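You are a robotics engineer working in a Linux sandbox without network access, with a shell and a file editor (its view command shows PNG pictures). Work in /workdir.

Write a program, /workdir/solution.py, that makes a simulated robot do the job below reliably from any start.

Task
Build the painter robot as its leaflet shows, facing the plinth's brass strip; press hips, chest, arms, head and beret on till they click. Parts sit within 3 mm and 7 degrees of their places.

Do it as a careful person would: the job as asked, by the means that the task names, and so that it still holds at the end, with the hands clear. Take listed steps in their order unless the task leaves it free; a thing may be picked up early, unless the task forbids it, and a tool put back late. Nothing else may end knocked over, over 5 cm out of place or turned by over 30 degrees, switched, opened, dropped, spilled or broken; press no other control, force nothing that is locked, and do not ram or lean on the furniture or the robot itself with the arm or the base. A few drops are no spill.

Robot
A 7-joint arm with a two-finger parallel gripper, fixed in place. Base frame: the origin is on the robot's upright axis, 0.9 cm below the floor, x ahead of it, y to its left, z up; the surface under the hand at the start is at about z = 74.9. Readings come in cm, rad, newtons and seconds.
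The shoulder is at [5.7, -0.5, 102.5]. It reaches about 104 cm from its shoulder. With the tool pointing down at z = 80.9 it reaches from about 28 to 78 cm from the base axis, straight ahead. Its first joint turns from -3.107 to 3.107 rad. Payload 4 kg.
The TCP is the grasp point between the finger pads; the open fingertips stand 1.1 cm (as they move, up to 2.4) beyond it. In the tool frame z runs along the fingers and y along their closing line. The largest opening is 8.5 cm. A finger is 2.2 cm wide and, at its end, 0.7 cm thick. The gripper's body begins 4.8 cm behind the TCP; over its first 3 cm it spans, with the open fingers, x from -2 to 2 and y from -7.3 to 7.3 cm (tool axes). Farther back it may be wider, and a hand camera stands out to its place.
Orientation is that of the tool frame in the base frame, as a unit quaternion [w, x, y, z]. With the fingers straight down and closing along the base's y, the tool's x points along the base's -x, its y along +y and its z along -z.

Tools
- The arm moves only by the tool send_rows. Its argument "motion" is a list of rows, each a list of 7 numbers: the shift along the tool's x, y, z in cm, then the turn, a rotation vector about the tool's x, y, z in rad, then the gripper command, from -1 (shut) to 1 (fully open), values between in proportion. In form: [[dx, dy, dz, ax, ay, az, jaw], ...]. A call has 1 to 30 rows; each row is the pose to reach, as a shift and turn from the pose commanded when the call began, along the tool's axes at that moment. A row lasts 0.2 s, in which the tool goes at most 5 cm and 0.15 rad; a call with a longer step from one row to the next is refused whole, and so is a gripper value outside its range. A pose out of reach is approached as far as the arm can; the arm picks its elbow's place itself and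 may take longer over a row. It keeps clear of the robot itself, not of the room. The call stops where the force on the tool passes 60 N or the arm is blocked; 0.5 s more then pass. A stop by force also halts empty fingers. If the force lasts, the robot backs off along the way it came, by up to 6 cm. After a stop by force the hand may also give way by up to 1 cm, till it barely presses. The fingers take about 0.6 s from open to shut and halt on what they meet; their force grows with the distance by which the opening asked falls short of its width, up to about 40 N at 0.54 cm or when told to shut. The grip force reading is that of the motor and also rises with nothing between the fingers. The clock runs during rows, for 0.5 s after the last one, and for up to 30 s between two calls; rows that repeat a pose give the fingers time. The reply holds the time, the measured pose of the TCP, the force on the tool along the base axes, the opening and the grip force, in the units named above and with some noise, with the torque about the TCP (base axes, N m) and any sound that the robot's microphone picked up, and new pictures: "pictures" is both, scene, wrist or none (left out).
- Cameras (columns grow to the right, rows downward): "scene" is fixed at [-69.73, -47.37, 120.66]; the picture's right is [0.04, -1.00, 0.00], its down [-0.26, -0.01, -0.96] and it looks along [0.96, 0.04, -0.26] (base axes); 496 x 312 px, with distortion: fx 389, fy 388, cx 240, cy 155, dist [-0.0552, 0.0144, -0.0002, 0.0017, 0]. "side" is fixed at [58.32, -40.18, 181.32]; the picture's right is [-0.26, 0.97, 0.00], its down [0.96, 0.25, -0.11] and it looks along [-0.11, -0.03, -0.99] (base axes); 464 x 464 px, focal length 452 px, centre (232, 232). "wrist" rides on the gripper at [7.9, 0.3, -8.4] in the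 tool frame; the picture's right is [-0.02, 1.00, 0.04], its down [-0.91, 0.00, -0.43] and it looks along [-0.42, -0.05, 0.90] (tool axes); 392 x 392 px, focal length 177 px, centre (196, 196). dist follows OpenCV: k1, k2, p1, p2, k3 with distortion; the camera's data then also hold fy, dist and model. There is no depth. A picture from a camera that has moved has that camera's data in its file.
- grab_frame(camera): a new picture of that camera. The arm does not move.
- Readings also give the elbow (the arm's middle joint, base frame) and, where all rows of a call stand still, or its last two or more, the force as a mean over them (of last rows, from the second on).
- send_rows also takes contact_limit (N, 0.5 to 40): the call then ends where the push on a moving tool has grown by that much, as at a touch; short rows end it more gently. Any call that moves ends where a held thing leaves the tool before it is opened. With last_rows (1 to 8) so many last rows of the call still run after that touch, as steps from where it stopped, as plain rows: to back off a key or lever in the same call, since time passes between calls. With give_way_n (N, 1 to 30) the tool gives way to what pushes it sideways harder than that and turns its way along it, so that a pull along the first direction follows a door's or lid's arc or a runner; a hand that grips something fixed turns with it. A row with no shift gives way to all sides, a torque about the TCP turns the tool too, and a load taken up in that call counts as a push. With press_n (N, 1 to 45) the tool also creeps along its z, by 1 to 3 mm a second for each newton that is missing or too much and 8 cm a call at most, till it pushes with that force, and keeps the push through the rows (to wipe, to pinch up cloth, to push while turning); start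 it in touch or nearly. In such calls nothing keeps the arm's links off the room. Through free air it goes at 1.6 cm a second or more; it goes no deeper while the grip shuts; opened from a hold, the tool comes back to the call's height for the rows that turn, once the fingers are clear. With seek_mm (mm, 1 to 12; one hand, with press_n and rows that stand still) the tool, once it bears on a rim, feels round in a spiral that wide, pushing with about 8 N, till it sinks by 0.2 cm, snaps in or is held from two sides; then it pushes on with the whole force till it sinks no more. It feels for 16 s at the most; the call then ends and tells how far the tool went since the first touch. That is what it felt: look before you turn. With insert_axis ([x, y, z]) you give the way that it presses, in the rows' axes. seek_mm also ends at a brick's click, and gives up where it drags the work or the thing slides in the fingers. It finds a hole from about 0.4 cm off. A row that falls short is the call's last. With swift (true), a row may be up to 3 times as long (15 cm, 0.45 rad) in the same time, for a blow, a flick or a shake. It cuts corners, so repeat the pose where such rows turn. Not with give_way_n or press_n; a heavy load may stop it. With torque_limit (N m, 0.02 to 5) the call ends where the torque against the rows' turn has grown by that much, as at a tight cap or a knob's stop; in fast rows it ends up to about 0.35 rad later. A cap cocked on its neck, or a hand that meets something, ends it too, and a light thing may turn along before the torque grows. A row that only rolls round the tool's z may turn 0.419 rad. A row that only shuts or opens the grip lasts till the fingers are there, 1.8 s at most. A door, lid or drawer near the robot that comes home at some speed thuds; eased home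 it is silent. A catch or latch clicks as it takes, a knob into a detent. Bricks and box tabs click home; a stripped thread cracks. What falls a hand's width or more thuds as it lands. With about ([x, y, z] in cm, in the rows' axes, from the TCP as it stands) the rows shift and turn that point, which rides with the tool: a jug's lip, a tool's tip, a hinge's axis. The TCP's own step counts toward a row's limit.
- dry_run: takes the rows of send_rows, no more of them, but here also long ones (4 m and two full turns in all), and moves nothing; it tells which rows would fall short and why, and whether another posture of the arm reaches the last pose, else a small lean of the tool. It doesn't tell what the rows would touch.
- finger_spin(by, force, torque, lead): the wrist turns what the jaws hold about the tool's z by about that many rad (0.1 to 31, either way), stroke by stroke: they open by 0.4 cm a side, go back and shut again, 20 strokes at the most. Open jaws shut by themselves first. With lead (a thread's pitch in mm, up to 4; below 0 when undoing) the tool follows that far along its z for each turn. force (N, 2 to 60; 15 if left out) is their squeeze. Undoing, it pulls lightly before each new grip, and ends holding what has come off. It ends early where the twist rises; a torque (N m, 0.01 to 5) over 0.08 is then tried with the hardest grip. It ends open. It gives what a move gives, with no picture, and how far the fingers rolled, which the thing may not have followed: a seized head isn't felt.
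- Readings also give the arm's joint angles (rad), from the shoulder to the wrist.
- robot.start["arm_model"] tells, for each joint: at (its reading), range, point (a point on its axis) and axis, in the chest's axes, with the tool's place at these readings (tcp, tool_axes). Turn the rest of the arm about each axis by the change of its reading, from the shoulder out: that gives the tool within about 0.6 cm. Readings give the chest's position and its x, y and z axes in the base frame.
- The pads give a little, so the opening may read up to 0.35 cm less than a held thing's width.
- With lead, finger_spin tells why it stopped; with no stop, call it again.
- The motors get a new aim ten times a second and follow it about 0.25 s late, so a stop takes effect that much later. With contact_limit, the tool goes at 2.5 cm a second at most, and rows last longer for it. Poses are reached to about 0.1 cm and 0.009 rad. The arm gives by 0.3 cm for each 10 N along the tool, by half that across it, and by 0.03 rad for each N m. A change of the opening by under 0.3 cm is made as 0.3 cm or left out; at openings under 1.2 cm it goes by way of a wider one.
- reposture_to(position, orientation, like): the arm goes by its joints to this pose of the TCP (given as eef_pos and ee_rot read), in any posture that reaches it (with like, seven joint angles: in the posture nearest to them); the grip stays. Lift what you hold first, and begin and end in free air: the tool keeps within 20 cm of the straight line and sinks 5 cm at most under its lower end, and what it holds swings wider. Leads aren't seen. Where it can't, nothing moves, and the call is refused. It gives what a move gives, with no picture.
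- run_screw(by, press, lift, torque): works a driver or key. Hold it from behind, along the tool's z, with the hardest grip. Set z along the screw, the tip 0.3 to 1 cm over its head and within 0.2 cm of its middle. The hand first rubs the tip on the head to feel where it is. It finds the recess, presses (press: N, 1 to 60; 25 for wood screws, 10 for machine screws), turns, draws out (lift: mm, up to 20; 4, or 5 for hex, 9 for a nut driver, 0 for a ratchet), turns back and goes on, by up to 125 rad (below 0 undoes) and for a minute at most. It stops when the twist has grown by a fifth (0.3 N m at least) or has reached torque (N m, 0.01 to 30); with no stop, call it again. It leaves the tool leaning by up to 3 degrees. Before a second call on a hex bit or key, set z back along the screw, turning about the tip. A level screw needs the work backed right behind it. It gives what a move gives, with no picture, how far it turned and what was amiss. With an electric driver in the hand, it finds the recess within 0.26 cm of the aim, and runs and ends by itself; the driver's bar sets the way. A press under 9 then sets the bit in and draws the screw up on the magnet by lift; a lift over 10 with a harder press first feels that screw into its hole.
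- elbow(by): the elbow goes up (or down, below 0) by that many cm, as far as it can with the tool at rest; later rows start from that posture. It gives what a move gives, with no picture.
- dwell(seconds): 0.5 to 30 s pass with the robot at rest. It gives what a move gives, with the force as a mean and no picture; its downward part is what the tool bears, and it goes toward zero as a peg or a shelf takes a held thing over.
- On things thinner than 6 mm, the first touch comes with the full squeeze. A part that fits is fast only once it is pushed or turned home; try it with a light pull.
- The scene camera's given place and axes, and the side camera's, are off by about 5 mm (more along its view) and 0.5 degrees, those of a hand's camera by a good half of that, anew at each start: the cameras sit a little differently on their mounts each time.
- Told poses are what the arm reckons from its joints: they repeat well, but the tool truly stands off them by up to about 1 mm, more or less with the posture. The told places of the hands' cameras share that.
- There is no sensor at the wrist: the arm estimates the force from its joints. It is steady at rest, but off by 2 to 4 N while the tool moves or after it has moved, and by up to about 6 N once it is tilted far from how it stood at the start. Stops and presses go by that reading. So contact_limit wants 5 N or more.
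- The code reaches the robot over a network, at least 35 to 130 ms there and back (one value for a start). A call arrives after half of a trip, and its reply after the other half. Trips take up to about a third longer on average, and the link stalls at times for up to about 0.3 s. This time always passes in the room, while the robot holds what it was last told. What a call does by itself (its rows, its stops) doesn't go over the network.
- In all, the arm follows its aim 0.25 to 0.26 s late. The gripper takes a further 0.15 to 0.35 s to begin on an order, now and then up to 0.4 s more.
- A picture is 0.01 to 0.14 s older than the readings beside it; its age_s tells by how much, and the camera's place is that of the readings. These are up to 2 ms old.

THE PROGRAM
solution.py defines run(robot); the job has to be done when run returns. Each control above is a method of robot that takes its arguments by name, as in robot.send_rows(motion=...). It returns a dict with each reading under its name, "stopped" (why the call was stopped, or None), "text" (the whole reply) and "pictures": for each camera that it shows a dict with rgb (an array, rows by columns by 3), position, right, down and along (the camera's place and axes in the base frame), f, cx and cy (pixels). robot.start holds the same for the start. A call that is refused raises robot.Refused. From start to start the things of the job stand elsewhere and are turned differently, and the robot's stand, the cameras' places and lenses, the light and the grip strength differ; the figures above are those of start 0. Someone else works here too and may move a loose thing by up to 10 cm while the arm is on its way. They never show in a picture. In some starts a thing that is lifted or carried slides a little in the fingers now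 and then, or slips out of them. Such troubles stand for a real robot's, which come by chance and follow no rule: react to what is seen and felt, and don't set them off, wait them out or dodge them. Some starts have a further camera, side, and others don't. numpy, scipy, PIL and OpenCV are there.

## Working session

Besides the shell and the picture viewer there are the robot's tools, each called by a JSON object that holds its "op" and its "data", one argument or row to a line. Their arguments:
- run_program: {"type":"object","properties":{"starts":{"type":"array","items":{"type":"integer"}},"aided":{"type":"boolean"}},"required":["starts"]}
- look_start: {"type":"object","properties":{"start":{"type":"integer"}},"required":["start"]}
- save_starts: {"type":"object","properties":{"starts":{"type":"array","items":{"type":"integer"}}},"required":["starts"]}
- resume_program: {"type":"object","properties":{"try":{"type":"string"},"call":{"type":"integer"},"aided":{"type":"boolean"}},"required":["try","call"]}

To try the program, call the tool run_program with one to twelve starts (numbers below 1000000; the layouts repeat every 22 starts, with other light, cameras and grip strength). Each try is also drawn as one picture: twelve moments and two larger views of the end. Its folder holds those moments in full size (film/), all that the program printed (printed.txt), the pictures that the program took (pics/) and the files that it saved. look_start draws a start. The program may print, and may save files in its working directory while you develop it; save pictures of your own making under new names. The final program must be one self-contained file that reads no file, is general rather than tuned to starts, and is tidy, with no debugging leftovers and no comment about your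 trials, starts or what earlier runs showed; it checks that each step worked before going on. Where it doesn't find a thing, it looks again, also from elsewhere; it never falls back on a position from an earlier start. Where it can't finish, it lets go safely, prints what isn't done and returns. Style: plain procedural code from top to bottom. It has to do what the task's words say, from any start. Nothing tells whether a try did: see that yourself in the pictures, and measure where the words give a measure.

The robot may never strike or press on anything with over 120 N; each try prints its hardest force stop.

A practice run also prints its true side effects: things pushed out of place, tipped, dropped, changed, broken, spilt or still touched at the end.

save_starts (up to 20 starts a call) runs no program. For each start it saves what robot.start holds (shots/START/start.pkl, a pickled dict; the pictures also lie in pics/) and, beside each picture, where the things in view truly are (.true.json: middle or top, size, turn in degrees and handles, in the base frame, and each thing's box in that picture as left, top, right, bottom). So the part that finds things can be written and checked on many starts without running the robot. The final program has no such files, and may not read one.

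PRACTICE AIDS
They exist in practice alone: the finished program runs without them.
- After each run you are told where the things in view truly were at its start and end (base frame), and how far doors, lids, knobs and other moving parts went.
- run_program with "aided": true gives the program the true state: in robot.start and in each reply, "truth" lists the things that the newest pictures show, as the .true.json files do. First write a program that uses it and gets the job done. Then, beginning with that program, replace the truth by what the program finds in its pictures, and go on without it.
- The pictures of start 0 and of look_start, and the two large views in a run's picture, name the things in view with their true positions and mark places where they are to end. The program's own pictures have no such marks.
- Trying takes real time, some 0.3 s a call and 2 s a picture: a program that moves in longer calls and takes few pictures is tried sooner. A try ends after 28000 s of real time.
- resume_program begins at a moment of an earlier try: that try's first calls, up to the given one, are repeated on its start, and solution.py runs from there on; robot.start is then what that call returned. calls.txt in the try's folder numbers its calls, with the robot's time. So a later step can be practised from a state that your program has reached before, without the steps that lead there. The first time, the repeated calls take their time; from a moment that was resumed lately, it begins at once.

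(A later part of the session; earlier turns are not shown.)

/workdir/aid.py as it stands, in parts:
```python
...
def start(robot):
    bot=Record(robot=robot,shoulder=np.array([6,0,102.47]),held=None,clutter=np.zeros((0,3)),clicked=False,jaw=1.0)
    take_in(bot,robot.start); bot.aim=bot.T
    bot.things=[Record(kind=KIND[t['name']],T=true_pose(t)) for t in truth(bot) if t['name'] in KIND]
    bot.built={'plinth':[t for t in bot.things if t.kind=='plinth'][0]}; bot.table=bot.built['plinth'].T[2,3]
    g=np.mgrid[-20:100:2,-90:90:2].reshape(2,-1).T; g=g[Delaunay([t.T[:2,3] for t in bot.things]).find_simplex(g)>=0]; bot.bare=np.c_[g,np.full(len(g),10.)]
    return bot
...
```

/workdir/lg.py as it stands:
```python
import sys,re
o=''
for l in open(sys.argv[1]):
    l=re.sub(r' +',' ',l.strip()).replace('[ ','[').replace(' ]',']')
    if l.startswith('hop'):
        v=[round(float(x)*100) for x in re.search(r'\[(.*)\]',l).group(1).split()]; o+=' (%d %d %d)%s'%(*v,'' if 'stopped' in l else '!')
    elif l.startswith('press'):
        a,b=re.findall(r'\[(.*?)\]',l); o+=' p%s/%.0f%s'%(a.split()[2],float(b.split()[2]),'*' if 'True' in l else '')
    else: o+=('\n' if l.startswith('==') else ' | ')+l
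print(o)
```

```bash
cd /workdir; for s in 20 13 16 3; do python lg.py runs/015_start$s/log.txt | sed 's/ q \[[^]]*\]//g; s/time: [0-9.]*//; s/stopped in row/s/g; s/it sank and bears again, or is h/sank/g'; done
```

```text
== right boot True 4.9 3.1  | e | held (-28.0, 0) [-0.01 -0.04 0.04] | touch [0.15 0.01 -0.11] s | seek 7 [-0.04 -0.04 -7.08] sank [0.7 -0.8 0.9] | seated 1.5 [0.1 -0.5 -1.7]
== left boot True 4.9 4.1  | held (-27.0, 0) [-0.11 0.02 -0.17] | SLID | touch [0.04 0.09 -0.03] s | seek 8 [-0.1 -0.03 -7.27] sank [-0.7 -1.2 -0.3] | seated 1.46 [-0.7 -1.1 -2.4]
== right leg True 2.45 1.0  | held (-100.0, 0) [0.02 -0.05 0.19] | SLID | touch [0.18 -0.07 -0.09] s | seek 7 [-0.01 -0.11 -5.86] sank [0.5 2.4 -0.9] | seated -0.09 [-1.2 3.3 4.5]
== left leg True 2.45 0.7  | TROUBLE moved 5.5 time: 105.4 | force: [1.4, 1.6, -0.7] | finger_gap: 3.67 [35.9 -24.03 8.375] | {'name': 'robot leg', 'centre': [39.6, -28.2, 76.1], 'size': [2.5, 2.4, 4.6], 'yaw': 5.0, 'tilt': 0, 'foot_top_z': [73.8, 78.4]}
== left leg True 2.45 0.5  | held (-12.0, 0) [-0.04 -0.01 0.03] | touch [-0.07 -0.01 -0.9] | seated -0.05 [2.9 -2.7 3.7]
== hips True 1.0 1.8  | TROUBLE the hips slipped from the fingers time: 147.1 | force: [0.1, 0.5, -0.4] | finger_gap: 0.0 | heard: thud | s 9: the held thing left the tool; the commanded pose is now the measured one [54.54 -27.17 19.005] | {'name': 'robot hip block', 'centre': [53.2, -32.5, 76.4], 'size': [7.0, 3.6, 5.2], 'yaw': -40.0, 'tilt': 0, 'foot_top_z': [73.8, 79.0]}
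== hips True 3.6 1.6  | held (-27.0, 0) [-0.02 0.03 0.03] | touch [0.12 0.08 -0.09] s | seek 4 [0.01 -0.03 -1.06] sank [0.8 0.7 0.8] | seated 0.13 [0.4 1.2 1.] p-0.01/6 p-0.02/12 p-0.02/17 p-0.03/23 p-0.03/29 p-0.04/35 p-0.15/39*
== waist ring True 3.35 3.3  | held (79.0, 0) [0.04 -0.05 -0.] | touch [0.33 -0.06 0.04] s | seek 6 [-0.06 -0.06 -2.78] sank [0. -0.4 -0.5] | seated 0.02 [0.3 -0.6 -0.4]
== chest False 5.2 12.2  | held (-38.0, 91) [-0.11 0.06 -0.04]
== chest False 1.0 8.9  | TROUBLE the fingers met something beside the chest time: 258.5 | force: [0.4, -0.6, -1.5] | finger_gap: 2.25 [49.23 -39.75 7.425] | {'name': 'robot chest', 'centre': [51.5, -36.7, 75.9], 'size': [10.8, 4.2, 7.4], 'yaw': -38.0, 'tilt': 90, 'foot_top_z': [73.8, 78.0]}
== chest False 1.0 8.9  | TROUBLE the fingers met something beside the chest time: 267.6 | force: [0.3, -0.7, -0.9] | finger_gap: 2.25 [49.31 -39.7 7.385] | {'name': 'robot chest', 'centre': [51.6, -36.6, 75.9], 'size': [10.8, 4.2, 7.4], 'yaw': -38.0, 'tilt': 90, 'foot_top_z': [73.8, 78.0]}
== chest False 1.0 8.9  | TROUBLE the fingers met something beside the chest time: 278.1 | force: [0.5, 0.2, -1.0] | finger_gap: 2.25 [49.36 -39.58 7.445] | {'name': 'robot chest', 'centre': [51.7, -36.5, 75.9], 'size': [10.8, 4.2, 7.4], 'yaw': -38.0, 'tilt': 90, 'foot_top_z': [73.8, 78.0]}
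== chest False 1.0 8.9  | TROUBLE the fingers met something beside the chest time: 287.2 | force: [1.4, -0.4, -1.4] | finger_gap: 2.25 [49.49 -39.46 7.405] | {'name': 'robot chest', 'centre': [51.7, -36.4, 75.9], 'size': [10.8, 4.2, 7.4], 'yaw': -38.0, 'tilt': 90, 'foot_top_z': [73.8, 78.0]}
== chest False 1.0 8.9  | TROUBLE the fingers met something beside the chest time: 296.1 | force: [0.0, -0.4, -1.6] | finger_gap: 2.25 [49.42 -39.49 7.465] | {'name': 'robot chest', 'centre': [51.8, -36.3, 75.9], 'size': [10.8, 4.2, 7.4], 'yaw': -38.0, 'tilt': 90, 'foot_top_z': [73.8, 78.0]}
== chest False 1.0 8.9  | TROUBLE the fingers met something beside the chest time: 305.3 | force: [1.3, -0.4, -1.9] | finger_gap: 2.25 [49.51 -39.3 7.415] | {'name': 'robot chest', 'centre': [51.8, -36.3, 75.9], 'size': [10.8, 4.2, 7.4], 'yaw': -38.0, 'tilt': 90, 'foot_top_z': [73.8, 78.0]} | TROUBLE no grip on the arm with the fist leads to its place time: 305.3 | force: [1.3, -0.4, -1.9] | finger_gap: 2.25 [49.51 -39.3 7.415] | {'name': 'robot arm with a fist', 'centre': [42.4, -43.5, 74.8], 'size': [2.4, 7.7, 2.0], 'yaw': -104.0, 'tilt': 0, 'foot_top_z': [73.8, 75.8]} | TROUBLE no grip on the arm with the fist leads to its place time: 305.3 | force: [1.3, -0.4, -1.9] | finger_gap: 2.25 [49.51 -39.3 7.415] | {'name': 'robot arm with a fist', 'centre': [42.4, -43.5, 74.8], 'size': [2.4, 7.7, 2.0], 'yaw': -104.0, 'tilt': 0, 'foot_top_z': [73.8, 75.8]} | TROUBLE no grip on the arm with the fist leads to its place time: 305.3 | force: [1.3, -0.4, -1.9] | finger_gap: 2.25 [49.51 -39.3 7.415] | {'name': 'robot arm with a fist', 'centre': [42.4, -43.5, 74.8], 'size': [2.4, 7.7, 2.0], 'yaw': -104.0, 'tilt': 0, 'foot_top_z': [73.8, 75.8]} | TROUBLE no grip on the arm with the fist leads to its place time: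 305.3 | force: [1.3, -0.4, -1.9] | finger_gap: 2.25 [49.51 -39.3 7.415] | {'name': 'robot arm with a fist', 'centre': [42.4, -43.5, 74.8], 'size': [2.4, 7.7, 2.0], 'yaw': -104.0, 'tilt': 0, 'foot_top_z': [73.8, 75.8]} | TROUBLE no grip on the arm with the fist leads to its place time: 305.3 | force: [1.3, -0.4, -1.9] | finger_gap: 2.25 [49.51 -39.3 7.415] | {'name': 'robot arm with a fist', 'centre': [42.4, -43.5, 74.8], 'size': [2.4, 7.7, 2.0], 'yaw': -104.0, 'tilt': 0, 'foot_top_z': [73.8, 75.8]} | TROUBLE no grip on the arm with the fist leads to its place time: 305.3 | force: [1.3, -0.4, -1.9] | finger_gap: 2.25 [49.51 -39.3 7.415] | {'name': 'robot arm with a fist', 'centre': [42.4, -43.5, 74.8], 'size': [2.4, 7.7, 2.0], 'yaw': -104.0, 'tilt': 0, 'foot_top_z': [73.8, 75.8]} | TROUBLE no grip on the arm with the fist leads to its place time: 305.3 | force: [1.3, -0.4, -1.9] | finger_gap: 2.25 [49.51 -39.3 7.415] | {'name': 'robot arm with a fist', 'centre': [42.4, -43.5, 74.8], 'size': [2.4, 7.7, 2.0], 'yaw': -104.0, 'tilt': 0, 'foot_top_z': [73.8, 75.8]} | TROUBLE no grip on the arm with the flat hand leads to its place time: 305.3 | force: [1.3, -0.4, -1.9] | finger_gap: 2.25 [49.51 -39.3 7.415] | {'name': 'robot arm with a flat hand', 'centre': [33.0, -31.1, 74.8], 'size': [2.8, 8.4, 2.0], 'yaw': 132.0, 'tilt': 0, 'foot_top_z': [73.8, 75.8]} | TROUBLE no grip on the arm with the flat hand leads to its place time: 305.3 | force: [1.3, -0.4, -1.9] | finger_gap: 2.25 [49.51 -39.3 7.415] | {'name': 'robot arm with a flat hand', 'centre': [33.0, -31.1, 74.8], 'size': [2.8, 8.4, 2.0], 'yaw': 132.0, 'tilt': 0, 'foot_top_z': [73.8, 75.8]} | TROUBLE no grip on the arm with the flat hand leads to its place time: 305.3 | force: [1.3, -0.4, -1.9] | finger_gap: 2.25 [49.51 -39.3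 7.415] | {'name': 'robot arm with a flat hand', 'centre': [33.0, -31.1, 74.8], 'size': [2.8, 8.4, 2.0], 'yaw': 132.0, 'tilt': 0, 'foot_top_z': [73.8, 75.8]} | TROUBLE no grip on the arm with the flat hand leads to its place time: 305.3 | force: [1.3, -0.4, -1.9] | finger_gap: 2.25 [49.51 -39.3 7.415] | {'name': 'robot arm with a flat hand', 'centre': [33.0, -31.1, 74.8], 'size': [2.8, 8.4, 2.0], 'yaw': 132.0, 'tilt': 0, 'foot_top_z': [73.8, 75.8]} | TROUBLE no grip on the arm with the flat hand leads to its place time: 305.3 | force: [1.3, -0.4, -1.9] | finger_gap: 2.25 [49.51 -39.3 7.415] | {'name': 'robot arm with a flat hand', 'centre': [33.0, -31.1, 74.8], 'size': [2.8, 8.4, 2.0], 'yaw': 132.0, 'tilt': 0, 'foot_top_z': [73.8, 75.8]} | TROUBLE no grip on the arm with the flat hand leads to its place time: 305.3 | force: [1.3, -0.4, -1.9] | finger_gap: 2.25 [49.51 -39.3 7.415] | {'name': 'robot arm with a flat hand', 'centre': [33.0, -31.1, 74.8], 'size': [2.8, 8.4, 2.0], 'yaw': 132.0, 'tilt': 0, 'foot_top_z': [73.8, 75.8]} | TROUBLE no grip on the arm with the flat hand leads to its place time: 305.3 | force: [1.3, -0.4, -1.9] | finger_gap: 2.25 [49.51 -39.3 7.415] | {'name': 'robot arm with a flat hand', 'centre': [33.0, -31.1, 74.8], 'size': [2.8, 8.4, 2.0], 'yaw': 132.0, 'tilt': 0, 'foot_top_z': [73.8, 75.8]} | TROUBLE no grip on the collar leads to its place time: 305.3 | force: [1.3, -0.4, -1.9] | finger_gap: 2.25 [49.51 -39.3 7.415] | {'name': 'robot collar', 'centre': [19.5, -31.9, 74.3], 'size': [3.6, 3.4, 1.0], 'yaw': -162.0, 'tilt': 0, 'foot_top_z': [73.8, 74.8]} | TROUBLE no grip on the collar leads to its place time: 305.3 | force: [1.3, -0.4, -1.9] | finger_gap: 2.25 [49.51 -39.3 7.415] | {'name': 'robot collar', 'centre': [19.5, -31.9, 74.3], 'size': [3.6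, 3.4, 1.0], 'yaw': -162.0, 'tilt': 0, 'foot_top_z': [73.8, 74.8]} | TROUBLE no grip on the collar leads to its place time: 305.3 | force: [1.3, -0.4, -1.9] | finger_gap: 2.25 [49.51 -39.3 7.415] | {'name': 'robot collar', 'centre': [19.5, -31.9, 74.3], 'size': [3.6, 3.4, 1.0], 'yaw': -162.0, 'tilt': 0, 'foot_top_z': [73.8, 74.8]} | TROUBLE no grip on the collar leads to its place time: 305.3 | force: [1.3, -0.4, -1.9] | finger_gap: 2.25 [49.51 -39.3 7.415] | {'name': 'robot collar', 'centre': [19.5, -31.9, 74.3], 'size': [3.6, 3.4, 1.0], 'yaw': -162.0, 'tilt': 0, 'foot_top_z': [73.8, 74.8]} | TROUBLE no grip on the collar leads to its place time: 305.3 | force: [1.3, -0.4, -1.9] | finger_gap: 2.25 [49.51 -39.3 7.415] | {'name': 'robot collar', 'centre': [19.5, -31.9, 74.3], 'size': [3.6, 3.4, 1.0], 'yaw': -162.0, 'tilt': 0, 'foot_top_z': [73.8, 74.8]} | TROUBLE no grip on the collar leads to its place time: 305.3 | force: [1.3, -0.4, -1.9] | finger_gap: 2.25 [49.51 -39.3 7.415] | {'name': 'robot collar', 'centre': [19.5, -31.9, 74.3], 'size': [3.6, 3.4, 1.0], 'yaw': -162.0, 'tilt': 0, 'foot_top_z': [73.8, 74.8]} | TROUBLE no grip on the collar leads to its place time: 305.3 | force: [1.3, -0.4, -1.9] | finger_gap: 2.25 [49.51 -39.3 7.415] | {'name': 'robot collar', 'centre': [19.5, -31.9, 74.3], 'size': [3.6, 3.4, 1.0], 'yaw': -162.0, 'tilt': 0, 'foot_top_z': [73.8, 74.8]}
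== head False 4.0 11.6  | held (-127.0, 1) [0.01 0.03 -0.02]
== head False 5.4 8.8  | held (171.0, 96) [-0.37 -2.41 -0.14]

== right boot True 4.9 2.9  | e | held (82.0, 0) [-0.04 0.11 -0.01] | touch [0.17 0.01 -0.09] s | seek 8 [0.03 -0.15 -7.16] sank [-0.4 -1.4 0.8] | seated 1.49 [0.4 -1.1 -1.8]
== left boot True 4.9 2.7  | TROUBLE the boot slipped from the fingers time: 64.0 | force: [0.4, 0.8, -0.1] | finger_gap: 3.37 | heard: thud | s 8: the held thing left the tool; the commanded pose is now the measured one [51.7 39.82 16.495] | {'name': 'robot boot', 'centre': [50.6, 46.7, 74.8], 'size': [3.0, 4.9, 2.4], 'yaw': 86.0, 'tilt': 0, 'foot_top_z': [73.6, 76.0]}
== left boot True 4.9 2.9  | TROUBLE the boot slipped from the fingers time: 78.3 | force: [-0.3, -0.5, -1.7] | finger_gap: 0.0 | s 5: the held thing left the tool; the commanded pose is now the measured one [50.92 44.66 16.535] | {'name': 'robot boot', 'centre': [50.5, 46.1, 74.8], 'size': [3.0, 4.9, 2.4], 'yaw': 87.0, 'tilt': 0, 'foot_top_z': [73.6, 76.0]}
== left boot True 4.9 2.9  | held (82.0, 0) [0. 0.03 0.05] | touch [0.13 -0.07 -0.12] s | seek 7 [-0.05 -0.12 -7.46] sank [-0.4 0.9 0.4] | seated 1.49 [-0.3 1. -0.3]
== right leg True 2.45 1.1  | held (-53.0, 0) [-0.01 0.01 0.01] | touch [0.26 0.17 -0.01] s | seek 7 [-0. -0.02 -5.86] sank [1.1 -1.3 0.5] | seated -0.06 [0.9 -0.7 0.6]
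== left leg True 2.45 0.5  | held (127.0, 1) [-0.07 0.01 -0.03] | touch [0.11 0.02 -0.04] s | seek 7 [-0.01 -0.06 -5.85] sank [0.6 -0.9 0.6] | seated -0.06 [-1.1 -0.6 5.6]
== hips True 7.0 9.2  | held (82.0, 1) [0.13 0.19 0.13] | SLID | touch [0.13 0.2 -0.08] s | seek 4 [-0.01 0.04 -1.07] sank [-0.5 -1.4 0.7] | seated 0.11 [-0.2 -1.6 1.2] p0./7 p-0.01/16 p-0.03/22 p-0.05/27 p-0.19/32*
== waist ring True 3.35 2.9  | held (-8.0, 0) [0.01 0.03 0.05] | touch [0.05 -0.14 -0.92] | seated 0.03 [-0.6 0.5 1.2]
== chest False 5.2 11.7  | held (40.0, 90) [-0.09 0.14 0.03] | SLID
== chest False 1.0 8.6  | held (39.0, 0) [-0.05 -0.01 -0.08]
== chest True 4.2 0.2  | held (82.0, 0) [-0.06 0.14 -0.08] | SLID | touch [-0.12 -0.08 -0.24] s | seek 3 [-0.02 0.04 -1.1] sank [0.4 -0.9 -0.4] | seated 0.02 [0.3 -1.6 -0.4] p-0.01/5 p-0.02/13 p-0.03/19 p-0.14/25*
== arm with the fist True 1.6 3.3  | held (83.0, 2) [0.11 -0.05 0.11] | SLID | touch [0.22 0.12 0.01] s | seek 4 [0.13 -0.03 -0.97] sank [-0.8 0.2 1.1] | seated 0.24 [-2.5 -3.8 0.8] p-0.02/8 p-0.03/14 p-0.05/20 p-0.16/26*
== arm with the flat hand True 1.6 4.6  | held (81.0, 5) [-0.14 0.05 0.63] | touch [0.01 -0.06 0.73] s | seek 10 [0.97 -0.17 0.25] [-0.7 2.4 4.] | seek 17 [0.32 0.95 -0.02] [0.2 -1.8 7.3] | seek 17 [0.47 1.06 -0.06] [5.7 -1.7 6.1] | seated 0.77 [5.3 -1.2 1.3] p0.7/-0 p0.53/2 p0.52/9 p0.52/15 p0.51/22 p0.51/27 p0.5/34 p0.5/40 p0.5/47 p0.49/48 p0.48/52 p0.48/55
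== collar True 3.5 3.3  | TROUBLE the fingers did not get the collar time: 510.1 | force: [-1.0, -1.3, -2.0] | finger_gap: 4.75 [60. 22.39 5.765] | {'name': 'robot collar', 'centre': [59.9, 22.9, 74.1], 'size': [3.6, 3.4, 1.0], 'yaw': -46.0, 'tilt': 0, 'foot_top_z': [73.6, 74.6]}
== collar True 3.5 3.4  | TROUBLE the fingers did not get the collar time: 523.1 | force: [-0.9, 0.1, -1.2] | finger_gap: 4.75 [59.57 22.75 5.855] | {'name': 'robot collar', 'centre': [60.2, 22.9, 74.1], 'size': [3.6, 3.4, 1.0], 'yaw': -46.0, 'tilt': 0, 'foot_top_z': [73.6, 74.6]}
== collar True 3.5 3.4  | TROUBLE the fingers did not get the collar time: 536.4 | force: [0.1, -0.1, -1.7] | finger_gap: 4.72 [59.86 22.79 5.845] | {'name': 'robot collar', 'centre': [60.0, 23.1, 74.1], 'size': [3.6, 3.4, 1.0], 'yaw': -45.0, 'tilt': 0, 'foot_top_z': [73.6, 74.6]}
== collar True 3.5 3.4  | TROUBLE the fingers did not get the collar time: 549.7 | force: [-0.1, 0.1, -1.7] | finger_gap: 4.72 [59.72 22.97 5.845] | {'name': 'robot collar', 'centre': [59.9, 23.1, 74.1], 'size': [3.6, 3.4, 1.0], 'yaw': -45.0, 'tilt': 0, 'foot_top_z': [73.6, 74.6]}
== collar True 3.5 3.4  | TROUBLE the fingers did not get the collar time: 561.0 | force: [0.6, -0.8, -1.0] | finger_gap: 4.72 [59.6 22.93 5.845] | {'name': 'robot collar', 'centre': [59.9, 23.2, 74.1], 'size': [3.6, 3.4, 1.0], 'yaw': -45.0, 'tilt': 0, 'foot_top_z': [73.6, 74.6]}
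== collar True 3.5 3.4  | TROUBLE the fingers did not get the collar time: 572.1 | force: [0.1, -0.2, -0.5] | finger_gap: 4.75 [59.59 23.04 5.885] | {'name': 'robot collar', 'centre': [59.9, 23.2, 74.1], 'size': [3.6, 3.4, 1.0], 'yaw': -46.0, 'tilt': 0, 'foot_top_z': [73.6, 74.6]}
== collar True 3.5 3.4  | TROUBLE the fingers did not get the collar time: 583.2 | force: [-0.1, 0.8, -2.7] | finger_gap: 4.72 [59.63 23.02 5.775] | {'name': 'robot collar', 'centre': [59.8, 23.3, 74.1], 'size': [3.6, 3.4, 1.0], 'yaw': -45.0, 'tilt': 0, 'foot_top_z': [73.6, 74.6]}
== head True 4.0 0.3  | TROUBLE the fingers met something beside the head time: 601.6 | force: [-0.2, 0.3, -1.9] | finger_gap: 5.25 [53.63 -7.72 8.025] | {'name': 'robot head', 'centre': [54.7, -7.7, 76.0], 'size': [5.4, 4.0, 4.8], 'yaw': -86.0, 'tilt': 0, 'foot_top_z': [73.6, 78.4]}
== head True 4.0 0.3  | TROUBLE the fingers met something beside the head time: 611.4 | force: [-1.1, -0.4, -1.0] | finger_gap: 5.25 [53.57 -7.72 7.955] | {'name': 'robot head', 'centre': [54.6, -7.7, 76.0], 'size': [5.4, 4.0, 4.8], 'yaw': -87.0, 'tilt': 0, 'foot_top_z': [73.6, 78.4]}
== head True 4.0 0.3  | TROUBLE the fingers met something beside the head time: 621.0 | force: [-0.9, 0.3, -1.0] | finger_gap: 5.25 [53.51 -7.71 7.985] | {'name': 'robot head', 'centre': [54.6, -7.7, 76.0], 'size': [5.4, 4.0, 4.8], 'yaw': -87.0, 'tilt': 0, 'foot_top_z': [73.6, 78.4]}
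< truncated lines 44-45 >
... [54.5, -7.6, 76.0], 'size': [5.4, 4.0, 4.8], 'yaw': -87.0, 'tilt': 0, 'foot_top_z': [73.6, 78.4]}
== head True 4.0 0.3  | TROUBLE the fingers met something beside the head time: 651.8 | force: [0.4, -1.0, -0.8] | finger_gap: 5.25 [53.42 -7.56 7.965] | {'name': 'robot head', 'centre': [54.5, -7.6, 76.0], 'size': [5.4, 4.0, 4.8], 'yaw': -86.0, 'tilt': 0, 'foot_top_z': [73.6, 78.4]}
== head True 4.0 0.3  | TROUBLE the fingers met something beside the head time: 661.3 | force: [-0.3, -1.5, -1.4] | finger_gap: 5.25 [53.49 -7.6 8.015] | {'name': 'robot head', 'centre': [54.5, -7.6, 76.0], 'size': [5.4, 4.0, 4.8], 'yaw': -86.0, 'tilt': 0, 'foot_top_z': [73.6, 78.4]}
== beret True 4.9 2.9  | held (-56.0, 2) [0.04 0.07 -0.08] | touch [-1.05 0.24 0.09] s | seek 17 [-0.99 0.16 -0.22] [-0.7 -0.2 5.8] | seek 17 [-1.11 0.03 -0.45] [2.4 -0.8 5.2] | seek 17 [-0.98 -0.09 -1.23] [-1. 1.2 4.6] | seated -0.49 [0.2 2.3 4.3] p-0.11/10 p-0.11/17 p-0.14/24 p-0.15/30 p-0.17/36 p-0.2/44 p-0.2/46 p-0.22/50 p-0.24/54
== paint pot True 2.2 2.1  | held (37.0, 1) [-0.07 0.04 -0.01] | touch [0.36 0.2 0.27] s | seek 7 [-0.28 0.09 -0.64] sank [0.2 -1.4 -1.3] | seated -0.01 [-0.2 -2. -1.]
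== brush True 1.3 1.4  | held (-161.0, 1) [-0.06 -0.05 0.03] | touch [0.1 -0.16 -0.44] s | seek 17 [0.65 0.16 -0.7] [-5.2 -2.5 6.5] | seated 1.05 [-2.1 -0.3 2.]

== right boot True 4.9 4.7  | e | held (36.0, 0) [-0.11 0.08 0.02] | touch [0.14 0.03 -0.08] s | seek 6 [-0.01 -0.09 -7.46] sank [-0.8 -1.4 2.9] | seated 1.46 [0.2 -0.8 0.7]
== left boot True 4.9 4.4  | held (36.0, 1) [-0.03 0.1 -0.33] | SLID | touch [0.05 0.2 0.03] s | seek 9 [-0.09 -0.03 -7.75] [0.9 -0.6 5.8] | seated 1.58 [3.2 -3.5 1.7]
== right leg True 2.45 0.9  | held (172.0, 1) [0.01 0.08 -0.04] | touch [0.17 -0.09 -0.09] s | seek 5 [0. -0.12 -5.82] sank [0.8 -2. 1.4] | seated -0.04 [-0.7 -1.9 6.9]
== left leg True 2.45 1.5  | held (-9.0, 0) [-0.14 0.07 0.1] | SLID | touch [-0.09 0.09 -0.91] | seated 0.06 [-0.4 -3.7 1.9]
== hips True 7.0 9.2  | held (36.0, 0) [-0.05 0.12 -0.04] | touch [0.17 0.16 0.12] s | seek 5 [0.01 -0.11 -0.97] sank [-0.3 -1.8 1.1] | seated 0.21 [-0.1 -1.8 1.2] p-0.01/6 p-0.01/10 p-0.02/15 p-0.02/19 p-0.04/24 p-0.06/28 p-0.08/31 p-0.99/26*
== waist ring True 3.35 3.6  | held (-106.0, 0) [-0. 0.19 -0.01] | SLID | touch [-0.09 -0.04 -0.83] | seated -0.07 [1.3 0.1 5.]
== chest False 5.2 13.1  | held (173.0, 90) [-0.04 0.06 0.02]
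== chest True 1.0 10.2  | held (36.0, 0) [-0. 0.14 -0.14] | SLID | touch [0.11 0.08 -0.3] s | seek 18 [0.21 -0.02 -1.04] [-8.2 1.8 7.6] | seated 0.1 [-1.2 0. 0.5] p0.03/4 p0./9 p-0.03/14 p-0.03/19 p-0.04/23 p-0.18/28*
== arm with the fist True 1.6 4.0  | held (36.0, 0) [-0.04 0.02 0.09] | touch [0.19 0.08 -0.06] s | seek 3 [0.09 -0.07 -1.07] sank [1.8 -2. 1.9] | seated 0.05 [-5.1 -2.3 5.6] p-0./6 p-0.01/10 p-0.02/14 p-0.03/18 p-0.04/22 p-0.13/26*
== arm with the flat hand False 1.6 12.0  | TROUBLE the fingers met something beside the palm time: 372.6 | force: [1.0, -0.8, 1.7] | finger_gap: 2.79 [28.39 -27.68 5.215] | {'name': 'robot arm with a flat hand', 'centre': [29.0, -29.5, 74.4], 'size': [2.8, 8.4, 2.0], 'yaw': 32.0, 'tilt': 0, 'foot_top_z': [73.4, 75.4]}
== arm with the flat hand False 1.6 12.0  | TROUBLE the fingers met something beside the palm time: 381.6 | force: [0.8, -1.3, 0.6] | finger_gap: 2.79 [28.39 -27.67 5.245] | {'name': 'robot arm with a flat hand', 'centre': [29.0, -29.5, 74.4], 'size': [2.8, 8.4, 2.0], 'yaw': 32.0, 'tilt': 0, 'foot_top_z': [73.4, 75.4]}
== arm with the flat hand False 1.6 12.0  | TROUBLE the fingers met something beside the palm time: 390.6 | force: [-0.6, -0.5, 0.3] | finger_gap: 2.79 [28.42 -27.69 5.235] | {'name': 'robot arm with a flat hand', 'centre': [29.0, -29.5, 74.4], 'size': [2.8, 8.4, 2.0], 'yaw': 32.0, 'tilt': 0, 'foot_top_z': [73.4, 75.4]}
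== arm with the flat hand False 1.6 12.0  | TROUBLE the fingers met something beside the palm time: 399.3 | force: [-0.4, -1.0, 0.3] | finger_gap: 2.79 [28.4 -27.66 5.175] | {'name': 'robot arm with a flat hand', 'centre': [29.0, -29.5, 74.4], 'size': [2.8, 8.4, 2.0], 'yaw': 32.0, 'tilt': 0, 'foot_top_z': [73.4, 75.4]}
== arm with the flat hand False 1.6 12.0  | TROUBLE the fingers met something beside the palm time: 408.3 | force: [0.4, -1.2, 0.6] | finger_gap: 2.79 [28.38 -27.7 5.215] | {'name': 'robot arm with a flat hand', 'centre': [29.0, -29.5, 74.4], 'size': [2.8, 8.4, 2.0], 'yaw': 32.0, 'tilt': 0, 'foot_top_z': [73.4, 75.4]}
== arm with the flat hand False 1.6 12.0  | TROUBLE the fingers met something beside the palm time: 417.3 | force: [0.1, -0.7, 0.1] | finger_gap: 2.79 [28.36 -27.68 5.185] | {'name': 'robot arm with a flat hand', 'centre': [29.0, -29.5, 74.4], 'size': [2.8, 8.4, 2.0], 'yaw': 32.0, 'tilt': 0, 'foot_top_z': [73.4, 75.4]}
== arm with the flat hand False 1.6 12.0  | TROUBLE the fingers met something beside the palm time: 426.3 | force: [0.1, -1.1, -0.5] | finger_gap: 2.79 [28.38 -27.7 5.225] | {'name': 'robot arm with a flat hand', 'centre': [29.0, -29.5, 74.4], 'size': [2.8, 8.4, 2.0], 'yaw': 33.0, 'tilt': 0, 'foot_top_z': [73.4, 75.4]}
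== collar True 3.5 6.2  | TROUBLE the fingers did not get the collar time: 441.2 | force: [0.2, -1.6, 0.2] | finger_gap: 4.77 [18.87 -20.12 4.955] | {'name': 'robot collar', 'centre': [19.4, -23.0, 73.9], 'size': [3.6, 3.4, 1.0], 'yaw': 45.0, 'tilt': 0, 'foot_top_z': [73.4, 74.4]}
== collar True 3.5 6.2  | TROUBLE the fingers did not get the collar time: 452.8 | force: [-0.3, -1.3, 0.3] | finger_gap: 4.71 [18.82 -20.08 4.945] | {'name': 'robot collar', 'centre': [19.4, -23.0, 73.9], 'size': [3.6, 3.4, 1.0], 'yaw': 45.0, 'tilt': 0, 'foot_top_z': [73.4, 74.4]}
== collar True 3.5 6.2  | TROUBLE the fingers did not get the collar time: 464.9 | force: [-0.4, -0.1, 0.4] | finger_gap: 4.77 [18.86 -20.06 4.955] | {'name': 'robot collar', 'centre': [19.4, -23.0, 73.9], 'size': [3.6, 3.4, 1.0], 'yaw': 45.0, 'tilt': 0, 'foot_top_z': [73.4, 74.4]}
== collar True 3.5 6.2  | TROUBLE the fingers did not get the collar time: 477.3 | force: [0.8, -1.6, 0.4] | finger_gap: 4.71 [18.84 -20.06 4.925] | {'name': 'robot collar', 'centre': [19.4, -23.0, 73.9], 'size': [3.6, 3.4, 1.0], 'yaw': 45.0, 'tilt': 0, 'foot_top_z': [73.4, 74.4]}
== collar True 3.5 6.2  | TROUBLE the fingers did not get the collar time: 489.5 | force: [0.7, -0.9, 1.4] | finger_gap: 4.77 [18.81 -20.07 4.915] | {'name': 'robot collar', 'centre': [19.4, -23.0, 73.9], 'size': [3.6, 3.4, 1.0], 'yaw': 45.0, 'tilt': 0, 'foot_top_z': [73.4, 74.4]}
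== collar True 3.5 6.2  | TROUBLE the fingers did not get the collar time: 501.7 | force: [0.5, -0.2, -0.6] | finger_gap: 4.77 [18.89 -20.07 4.955] | {'name': 'robot collar', 'centre': [19.4, -23.0, 73.9], 'size': [3.6, 3.4, 1.0], 'yaw': 45.0, 'tilt': 0, 'foot_top_z': [73.4, 74.4]}
== collar True 3.5 6.2  | TROUBLE the fingers did not get the collar time: 513.9 | force: [0.0, -1.5, -0.7] | finger_gap: 4.77 [18.89 -20.07 4.955] | {'name': 'robot collar', 'centre': [19.4, -23.0, 73.9], 'size': [3.6, 3.4, 1.0], 'yaw': 45.0, 'tilt': 0, 'foot_top_z': [73.4, 74.4]}
== head True 4.0 1.9  | held (33.0, 2) [-0.21 0.17 -0.08] | SLID | touch [0.21 0.18 -0.09] s | seek 13 [-0.16 0.18 -0.83] sank [0.8 -1. 0.4] | seated 0.46 [-1.1 -3.7 0.8] p0.4/4 p0.4/8 p0.4/11 p0.38/16 p0.19/18 p0.04/19 p-0.1/22 p-0.14/26 p-0.15/28 p-0.16/32 p-0.18/35 p-0.23/39 p-1.5/28
== beret True 4.9 5.5  | TROUBLE the fingers did not get the beret time: 592.5 | force: [1.0, -1.3, -0.4] | finger_gap: 6.12 [75.13 -4.76 28.835] | {'name': 'robot beret', 'centre': [46.5, -21.2, 74.5], 'size': [5.0, 5.0, 2.2], 'yaw': -131.0, 'tilt': 0, 'foot_top_z': [73.4, 75.6]}
== beret True 4.9 5.5  | TROUBLE the fingers did not get the beret time: 604.5 | force: [0.3, -0.9, 1.2] | finger_gap: 6.12 [75.08 -4.7 28.795] | {'name': 'robot beret', 'centre': [46.5, -21.2, 74.5], 'size': [5.0, 5.0, 2.2], 'yaw': -131.0, 'tilt': 0, 'foot_top_z': [73.4, 75.6]}
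== beret True 4.9 5.5  | TROUBLE the fingers did not get the beret time: 616.3 | force: [-0.5, -1.3, -0.6] | finger_gap: 6.12 [75.11 -4.75 28.825] | {'name': 'robot beret', 'centre': [46.5, -21.2, 74.5], 'size': [5.0, 5.0, 2.2], 'yaw': -131.0, 'tilt': 0, 'foot_top_z': [73.4, 75.6]}
== beret True 4.9 5.5  | TROUBLE the fingers did not get the beret time: 628.2 | force: [0.4, -1.3, -0.8] | finger_gap: 6.16 [75.14 -4.81 28.875] | {'name': 'robot beret', 'centre': [46.5, -21.2, 74.5], 'size': [5.0, 5.0, 2.2], 'yaw': -131.0, 'tilt': 0, 'foot_top_z': [73.4, 75.6]}
== beret True 4.9 5.5  | TROUBLE the fingers did not get the beret time: 640.0 | force: [0.6, -1.2, 0.0] | finger_gap: 6.12 [75.15 -4.83 28.875] | {'name': 'robot beret', 'centre': [46.5, -21.2, 74.5], 'size': [5.0, 5.0, 2.2], 'yaw': -131.0, 'tilt': 0, 'foot_top_z': [73.4, 75.6]}
== beret True 4.9 5.5  | TROUBLE the fingers did not get the beret time: 651.6 | force: [0.6, -2.1, -0.2] | finger_gap: 6.16 [75.16 -4.82 28.865] | {'name': 'robot beret', 'centre': [46.5, -21.2, 74.5], 'size': [5.0, 5.0, 2.2], 'yaw': -131.0, 'tilt': 0, 'foot_top_z': [73.4, 75.6]}
== beret True 4.9 5.5  | TROUBLE the fingers did not get the beret time: 662.8 | force: [1.0, -0.6, -0.2] | finger_gap: 6.16 [75.09 -4.87 28.965] | {'name': 'robot beret', 'centre': [46.5, -21.2, 74.5], 'size': [5.0, 5.0, 2.2], 'yaw': -131.0, 'tilt': 0, 'foot_top_z': [73.4, 75.6]}
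== paint pot True 2.2 2.3  | TROUBLE the fingers did not get the pot time: 676.2 | force: [0.1, -2.0, -0.3] | finger_gap: 3.4 [74.85 -5.57 29.645] | {'name': 'tiny paint pot', 'centre': [56.7, -32.8, 74.6], 'size': [2.2, 2.2, 2.4], 'yaw': 135.0, 'tilt': 0, 'foot_top_z': [73.4, 75.8]}
== paint pot True 2.2 2.3  | TROUBLE the fingers did not get the pot time: 687.7 | force: [0.1, 0.6, 0.4] | finger_gap: 3.4 [74.8 -5.59 29.565] | {'name': 'tiny paint pot', 'centre': [56.7, -32.8, 74.6], 'size': [2.2, 2.2, 2.4], 'yaw': 135.0, 'tilt': 0, 'foot_top_z': [73.4, 75.8]}
== paint pot True 2.2 2.3  | TROUBLE the fingers did not get the pot time: 698.9 | force: [0.5, -0.8, -0.3] | finger_gap: 3.4 [74.83 -5.61 29.575] | {'name': 'tiny paint pot', 'centre': [56.7, -32.8, 74.6], 'size': [2.2, 2.2, 2.4], 'yaw': 135.0, 'tilt': 0, 'foot_top_z': [73.4, 75.8]}
== paint pot True 2.2 2.3  | TROUBLE the fingers did not get the pot time: 710.2 | force: [0.5, -0.9, 0.0] | finger_gap: 3.4 [74.77 -5.62 29.565] | {'name': 'tiny paint pot', 'centre': [56.7, -32.8, 74.6], 'size': [2.2, 2.2, 2.4], 'yaw': 135.0, 'tilt': 0, 'foot_top_z': [73.4, 75.8]}
== paint pot True 2.2 2.3  | TROUBLE the fingers did not get the pot time: 721.6 | force: [0.4, -1.2, -0.1] | finger_gap: 3.4 [74.84 -5.62 29.575] | {'name': 'tiny paint pot', 'centre': [56.7, -32.8, 74.6], 'size': [2.2, 2.2, 2.4], 'yaw': 135.0, 'tilt': 0, 'foot_top_z': [73.4, 75.8]}
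== paint pot True 2.2 2.3  | TROUBLE the fingers did not get the pot time: 733.1 | force: [-0.9, -0.7, -0.2] | finger_gap: 3.4 [74.75 -5.61 29.665] | {'name': 'tiny paint pot', 'centre': [56.7, -32.8, 74.6], 'size': [2.2, 2.2, 2.4], 'yaw': 135.0, 'tilt': 0, 'foot_top_z': [73.4, 75.8]}
== paint pot True 2.2 2.3  | TROUBLE the fingers did not get the pot time: 744.4 | force: [0.7, -2.3, 0.3] | finger_gap: 3.4 [74.83 -5.64 29.545] | {'name': 'tiny paint pot', 'centre': [56.7, -32.8, 74.6], 'size': [2.2, 2.2, 2.4], 'yaw': 135.0, 'tilt': 0, 'foot_top_z': [73.4, 75.8]}
== brush True 1.3 1.7  | TROUBLE the fingers met something beside the brush time: 757.0 | force: [0.5, -0.6, 3.3] | mean force: [0.29, -0.8, 2.53] | finger_gap: 2.49 [75.62 -4.51 26.605] | {'name': 'tiny paintbrush', 'centre': [69.8, 4.7, 77.6], 'size': [1.4, 1.4, 7.6], 'yaw': 42.0, 'tilt': 0, 'foot_top_z': [73.8, 81.4]}
== brush True 1.3 1.7  | TROUBLE the fingers met something beside the brush time: 765.9 | force: [1.6, -1.4, 2.7] | mean force: [1.19, -1.42, 2.01] | finger_gap: 2.49 [75.6 -4.49 26.595] | {'name': 'tiny paintbrush', 'centre': [69.8, 4.7, 77.6], 'size': [1.4, 1.4, 7.6], 'yaw': 42.0, 'tilt': 0, 'foot_top_z': [73.8, 81.4]}
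== brush True 1.3 1.7  | TROUBLE the fingers met something beside the brush time: 774.7 | force: [1.1, -0.7, 2.5] | mean force: [0.91, -0.95, 1.91] | finger_gap: 2.49 [75.58 -4.56 26.615] | {'name': 'tiny paintbrush', 'centre': [69.8, 4.7, 77.6], 'size': [1.4, 1.4, 7.6], 'yaw': 42.0, 'tilt': 0, 'foot_top_z': [73.8, 81.4]}
== brush True 1.3 1.7  | TROUBLE the fingers met something beside the brush time: 783.5 | force: [0.8, -1.2, 1.4] | mean force: [0.45, -1.41, 1.27] | finger_gap: 2.49 [75.56 -4.55 26.625] | {'name': 'tiny paintbrush', 'centre': [69.8, 4.7, 77.6], 'size': [1.4, 1.4, 7.6], 'yaw': 42.0, 'tilt': 0, 'foot_top_z': [73.8, 81.4]}
== brush True 1.3 1.7  | TROUBLE the fingers met something beside the brush time: 792.4 | force: [1.7, -1.0, 3.5] | mean force: [1.64, -0.97, 3.0] | finger_gap: 2.49 [75.52 -4.59 26.605] | {'name': 'tiny paintbrush', 'centre': [69.8, 4.7, 77.6], 'size': [1.4, 1.4, 7.6], 'yaw': 42.0, 'tilt': 0, 'foot_top_z': [73.8, 81.4]}
== brush True 1.3 1.7  | TROUBLE the fingers met something beside the brush time: 801.2 | force: [0.2, -0.6, 3.4] | mean force: [0.27, -0.66, 2.55] | finger_gap: 2.49 [75.52 -4.58 26.615] | {'name': 'tiny paintbrush', 'centre': [69.8, 4.7, 77.6], 'size': [1.4, 1.4, 7.6], 'yaw': 42.0, 'tilt': 0, 'foot_top_z': [73.8, 81.4]}
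== brush True 1.3 1.7  | TROUBLE the fingers met something beside the brush time: 810.0 | force: [-0.8, -0.7, 2.6] | mean force: [-0.58, -0.87, 2.06] | finger_gap: 2.53 [75.53 -4.58 26.595] | {'name': 'tiny paintbrush', 'centre': [69.8, 4.7, 77.6], 'size': [1.4, 1.4, 7.6], 'yaw': 42.0, 'tilt': 0, 'foot_top_z': [73.8, 81.4]}

== right boot True 4.9 3.4  | e | held (-21.0, 0) [0.14 -0.06 0.1] | SLID | touch [0.04 0.16 -0.16] s | seek 7 [0.04 -0.02 -7.15] sank [-1.3 -0.8 0.7] | seated 1.46 [-0.9 -0.3 -0.3]
== left boot True 4.9 2.8  | held (-21.0, 0) [-0.05 -0.03 0.06] | touch [0.03 0.14 -0.27] s | seek 6 [0.09 0. -7.24] sank [-0.7 -0.7 -0.6] | seated 1.49 [-0.3 -0.5 -0.8]
== right leg True 2.45 0.5  | held (-111.0, 0) [-0.12 0.03 0.09] | SLID | touch [-0.09 0. -0.76] | seated -0.07 [1.4 0.5 3.2]
== left leg True 2.45 0.6  | held (-6.0, 0) [0.01 0.08 0.07] | touch [0.14 0.12 -0.28] s | seek 6 [0.08 0.06 -5.96] sank [-0.9 -1.3 0.7] | seated -0.18 [-1.7 -1.6 4.1]
== hips False 1.0 10.7  | held (43.0, 0) [-0.1 0.06 0.01]
== hips True 3.6 1.6  | held (-21.0, 0) [0.03 0.08 -0.29] | SLID | touch [0.13 -0.11 -0.2] s | seek 4 [0.09 0.07 -1.13] sank [-0.6 0.6 -0.3] | seated 0.05 [-1.5 0.3 -0.6] p-0.01/4 p-0.02/11 p-0.03/16 p-0.12/21*
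== waist ring True 3.35 3.0  | TROUBLE the ring slipped from the fingers time: 220.1 | force: [-1.5, 0.1, -1.1] | finger_gap: 0.0 | heard: thud | s 12: the held thing left the tool; the commanded pose is now the measured one [37.97 34.99 20.315] | {'name': 'ribbed waist ring', 'centre': [36.5, 38.9, 75.3], 'size': [3.4, 3.2, 1.6], 'yaw': -139.0, 'tilt': 180, 'foot_top_z': [74.5, 76.1]}
```

```bash
cd /workdir
grep -n " 36[0-9]\.\| 37[0-2]\.\| 57[0-9]\.\| 58[0-9]\." runs/015_start16/calls.txt | grep -v grab | cut -d: -f2 | tr '\n' ';'
cat > solution.py <<'E'
def run(robot):
    print(robot.start['text'].replace('\n',' | '))
E
```

```text
297 362.6 s send_rows;298 367.9 s send_rows;302 369.0 s send_rows;303 370.4 s send_rows;304 371.8 s send_rows;305 372.6 s send_rows;570 570.1 s send_rows;571 571.1 s send_rows;572 572.1 s send_rows;573 573.1 s send_rows;574 574.1 s send_rows;575 575.1 s send_rows;576 576.5 s send_rows;577 578.6 s send_rows;578 580.2 s send_rows;588 583.0 s send_rows;589 585.5 s send_rows;593 586.7 s send_rows;594 588.9 s send_rows;
```

```bash
cd /workdir && cat > solution.py <<'E'
def run(robot):
    f=lambda r:print(' | '.join(l for l in r['text'].split('\n') if not l.startswith(('chest','ft_','gripper_f'))))
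    f(robot.start)
    f(robot.send_rows(motion=[[0,0,0,0,0,0,0.0]]*3))
    f(robot.send_rows(motion=[[0,0,-k,0,0,0,0.0] for k in (2,4,6)]))
E
```

```text
(no output)
```

{"op": "resume_program", "data": {
  "try": "015_start16",
  "call": 298
}}

```text
start 16: the program ran to its end; ended at 371 s after 2 calls; force stops 0; side effects: none; picture: runs/016_start16/film.png
truly, at the start (base frame, cm): maquette plinth middle [74.9, -4.6, 78.6], turned 36.0 degrees; robot boot middle [30.6, -17.6, 74.6], turned 42.0 degrees; robot leg middle [42.2, -6.6, 75.7], turned 125.0 degrees; robot boot middle [46.5, -37.6, 74.6], turned -36.0 degrees; robot leg middle [49.2, -16.4, 75.7], turned 10.0 degrees; ribbed waist ring middle [65.6, -14.1, 74.2], turned -164.0 degrees; robot collar middle [19.4, -23.0, 73.9], turned 45.0 degrees; tiny paint pot middle [56.7, -32.8, 74.6], turned 135.0 degrees; tiny paintbrush middle [69.8, 4.7, 77.6], turned 42.0 degrees; robot hip block middle [65.6, 13.8, 75.2], turned -176.0 degrees; robot chest middle [55.7, -10.7, 75.5], turned 125.0 degrees; robot arm with a fist middle [53.4, -23.5, 74.4], turned 141.0 degrees; robot arm with a flat hand middle [29.0, -29.5, 74.4], turned 32.0 degrees; robot head middle [37.7, -26.4, 75.8], turned 102.0 degrees; robot beret middle [46.5, -21.2, 74.5], turned -131.0 degrees; mini lamp middle [13.2, -62.5, 75.6], turned -106.0 degrees
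truly, at the end (base frame, cm): maquette plinth middle [74.9, -4.5, 78.6], turned 36.0 degrees; robot boot middle [73.8, -6.2, 76.8], turned 36.0 degrees; robot leg middle [73.2, -5.4, 80.3], turned 173.0 degrees; robot boot middle [76.8, -4.0, 76.8], turned 36.0 degrees; robot leg middle [76.2, -3.2, 80.3], turned -8.0 degrees; ribbed waist ring middle [74.7, -4.4, 85.9], turned -106.0 degrees; robot collar middle [19.4, -23.0, 73.9], turned 45.0 degrees; tiny paint pot middle [56.7, -32.8, 74.6], turned 135.0 degrees; tiny paintbrush middle [69.8, 4.7, 77.6], turned 42.0 degrees; robot hip block middle [74.7, -4.3, 85.3], turned 36.0 degrees; robot chest middle [74.7, -4.3, 90.4], turned 36.0 degrees; robot arm with a fist middle [72.8, -9.0, 90.9], turned 36.0 degrees; robot arm with a flat hand middle [29.0, -29.5, 74.4], turned 32.0 degrees; robot head middle [37.7, -26.4, 75.8], turned 102.0 degrees; robot beret middle [46.5, -21.2, 74.5], turned -131.0 degrees; mini lamp middle [13.2, -62.5, 75.6], turned -106.0 degrees
time: 367.9 | eef_pos: [28.33, -27.74, 79.03] | ee_rot: [0.009, 0.861, -0.508, 0.015] | force: [-0.1, -0.7, 0.2] | finger_gap: 2.79 | joint angles: [-0.733, 0.541, 0.213, 2.185, -0.265, 0.403, 0.091] | elbow: [21.79, -14.98, 138.5] | joints allow a turn about the tool's z of: [4.014, -4.363]
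time: 369.5 | eef_pos: [28.39, -27.66, 79.06] | ee_rot: [0.009, 0.861, -0.507, 0.016] | force: [0.4, -0.8, 0.4] | mean force: [0.4, -0.74, 0.3] | finger_gap: 4.28 | joint angles: [-0.731, 0.539, 0.211, 2.187, -0.267, 0.403, 0.091] | elbow: [21.8, -14.88, 138.5] | joints allow a turn about the tool's z of: [4.014, -4.363]
time: 370.7 | eef_pos: [28.29, -27.46, 85.08] | ee_rot: [0.008, 0.861, -0.508, 0.016] | force: [0.4, -1.5, 0.8] | finger_gap: 4.28 | joint angles: [-0.661, 0.389, 0.291, 2.138, -0.188, 0.6, 0.021] | elbow: [18.39, -10.4, 141.29] | joints allow a turn about the tool's z of: [4.189, -4.538]
```

{"op": "resume_program", "data": {
  "try": "015_start16",
  "call": 589
}}

```text
start 16: the program ran to its end; ended at 585 s after 2 calls; force stops 0; side effects: none; picture: runs/017_start16/film.png
truly, at the start (base frame, cm): maquette plinth middle [74.9, -4.6, 78.6], turned 36.0 degrees; robot boot middle [30.6, -17.6, 74.6], turned 42.0 degrees; robot leg middle [42.2, -6.6, 75.7], turned 125.0 degrees; robot boot middle [46.5, -37.6, 74.6], turned -36.0 degrees; robot leg middle [49.2, -16.4, 75.7], turned 10.0 degrees; ribbed waist ring middle [65.6, -14.1, 74.2], turned -164.0 degrees; robot collar middle [19.4, -23.0, 73.9], turned 45.0 degrees; tiny paint pot middle [56.7, -32.8, 74.6], turned 135.0 degrees; tiny paintbrush middle [69.8, 4.7, 77.6], turned 42.0 degrees; robot hip block middle [65.6, 13.8, 75.2], turned -176.0 degrees; robot chest middle [55.7, -10.7, 75.5], turned 125.0 degrees; robot arm with a fist middle [53.4, -23.5, 74.4], turned 141.0 degrees; robot arm with a flat hand middle [29.0, -29.5, 74.4], turned 32.0 degrees; robot head middle [37.7, -26.4, 75.8], turned 102.0 degrees; robot beret middle [46.5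, -21.2, 74.5], turned -131.0 degrees; mini lamp middle [13.2, -62.5, 75.6], turned -106.0 degrees
truly, at the end (base frame, cm): maquette plinth middle [74.9, -4.5, 78.6], turned 36.0 degrees; robot boot middle [73.8, -6.2, 76.8], turned 36.0 degrees; robot leg middle [73.2, -5.4, 80.3], turned 173.0 degrees; robot boot middle [76.8, -4.0, 76.8], turned 36.0 degrees; robot leg middle [76.2, -3.2, 80.3], turned -8.0 degrees; robot collar middle [19.4, -23.0, 73.9], turned 45.0 degrees; tiny paint pot middle [56.7, -32.8, 74.6], turned 135.0 degrees; tiny paintbrush middle [69.8, 4.7, 77.6], turned 42.0 degrees; robot hip block middle [74.7, -4.3, 85.3], turned 36.0 degrees; robot chest middle [74.7, -4.3, 90.4], turned 36.0 degrees; robot arm with a fist middle [72.8, -9.0, 90.9], turned 36.0 degrees; robot arm with a flat hand middle [29.0, -29.5, 74.4], turned 33.0 degrees; robot head middle [75.0, -4.4, 95.8], turned 36.0 degrees; robot beret middle [46.5, -21.2, 74.5], turned -131.0 degrees; brush stand middle [69.8, 4.7, 74.4], turned 42.0 degrees; leaflet middle [73.8, -42.4, 86.7], turned -132.0 degrees
time: 582.2 | eef_pos: [46.07, -18.06, 77.56] | ee_rot: [-0.032, -0.527, 0.848, 0.037] | force: [0.2, -1.3, -0.4] | finger_gap: 6.12 | joint angles: [0.276, 1.114, 1.257, 1.798, -1.072, 1.239, -0.693] | elbow: [42.79, 9.42, 120.5] | joints allow a turn about the tool's z of: [2.443, -5.585]
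time: 583.8 | eef_pos: [46.07, -18.06, 77.58] | ee_rot: [-0.032, -0.527, 0.848, 0.037] | force: [0.1, -1.5, -0.9] | mean force: [0.23, -1.37, -0.6] | finger_gap: 4.31 | joint angles: [0.276, 1.112, 1.257, 1.798, -1.072, 1.239, -0.693] | elbow: [42.79, 9.4, 120.61] | joints allow a turn about the tool's z of: [2.443, -5.585]
time: 585.0 | eef_pos: [46.63, -18.22, 83.62] | ee_rot: [-0.032, -0.527, 0.848, 0.035] | force: [0.0, -0.8, -0.5] | finger_gap: 4.31 | joint angles: [0.3, 1.026, 1.339, 1.737, -0.965, 1.34, -0.754] | elbow: [40.99, 9.81, 123.71] | joints allow a turn about the tool's z of: [2.443, -5.585]
```

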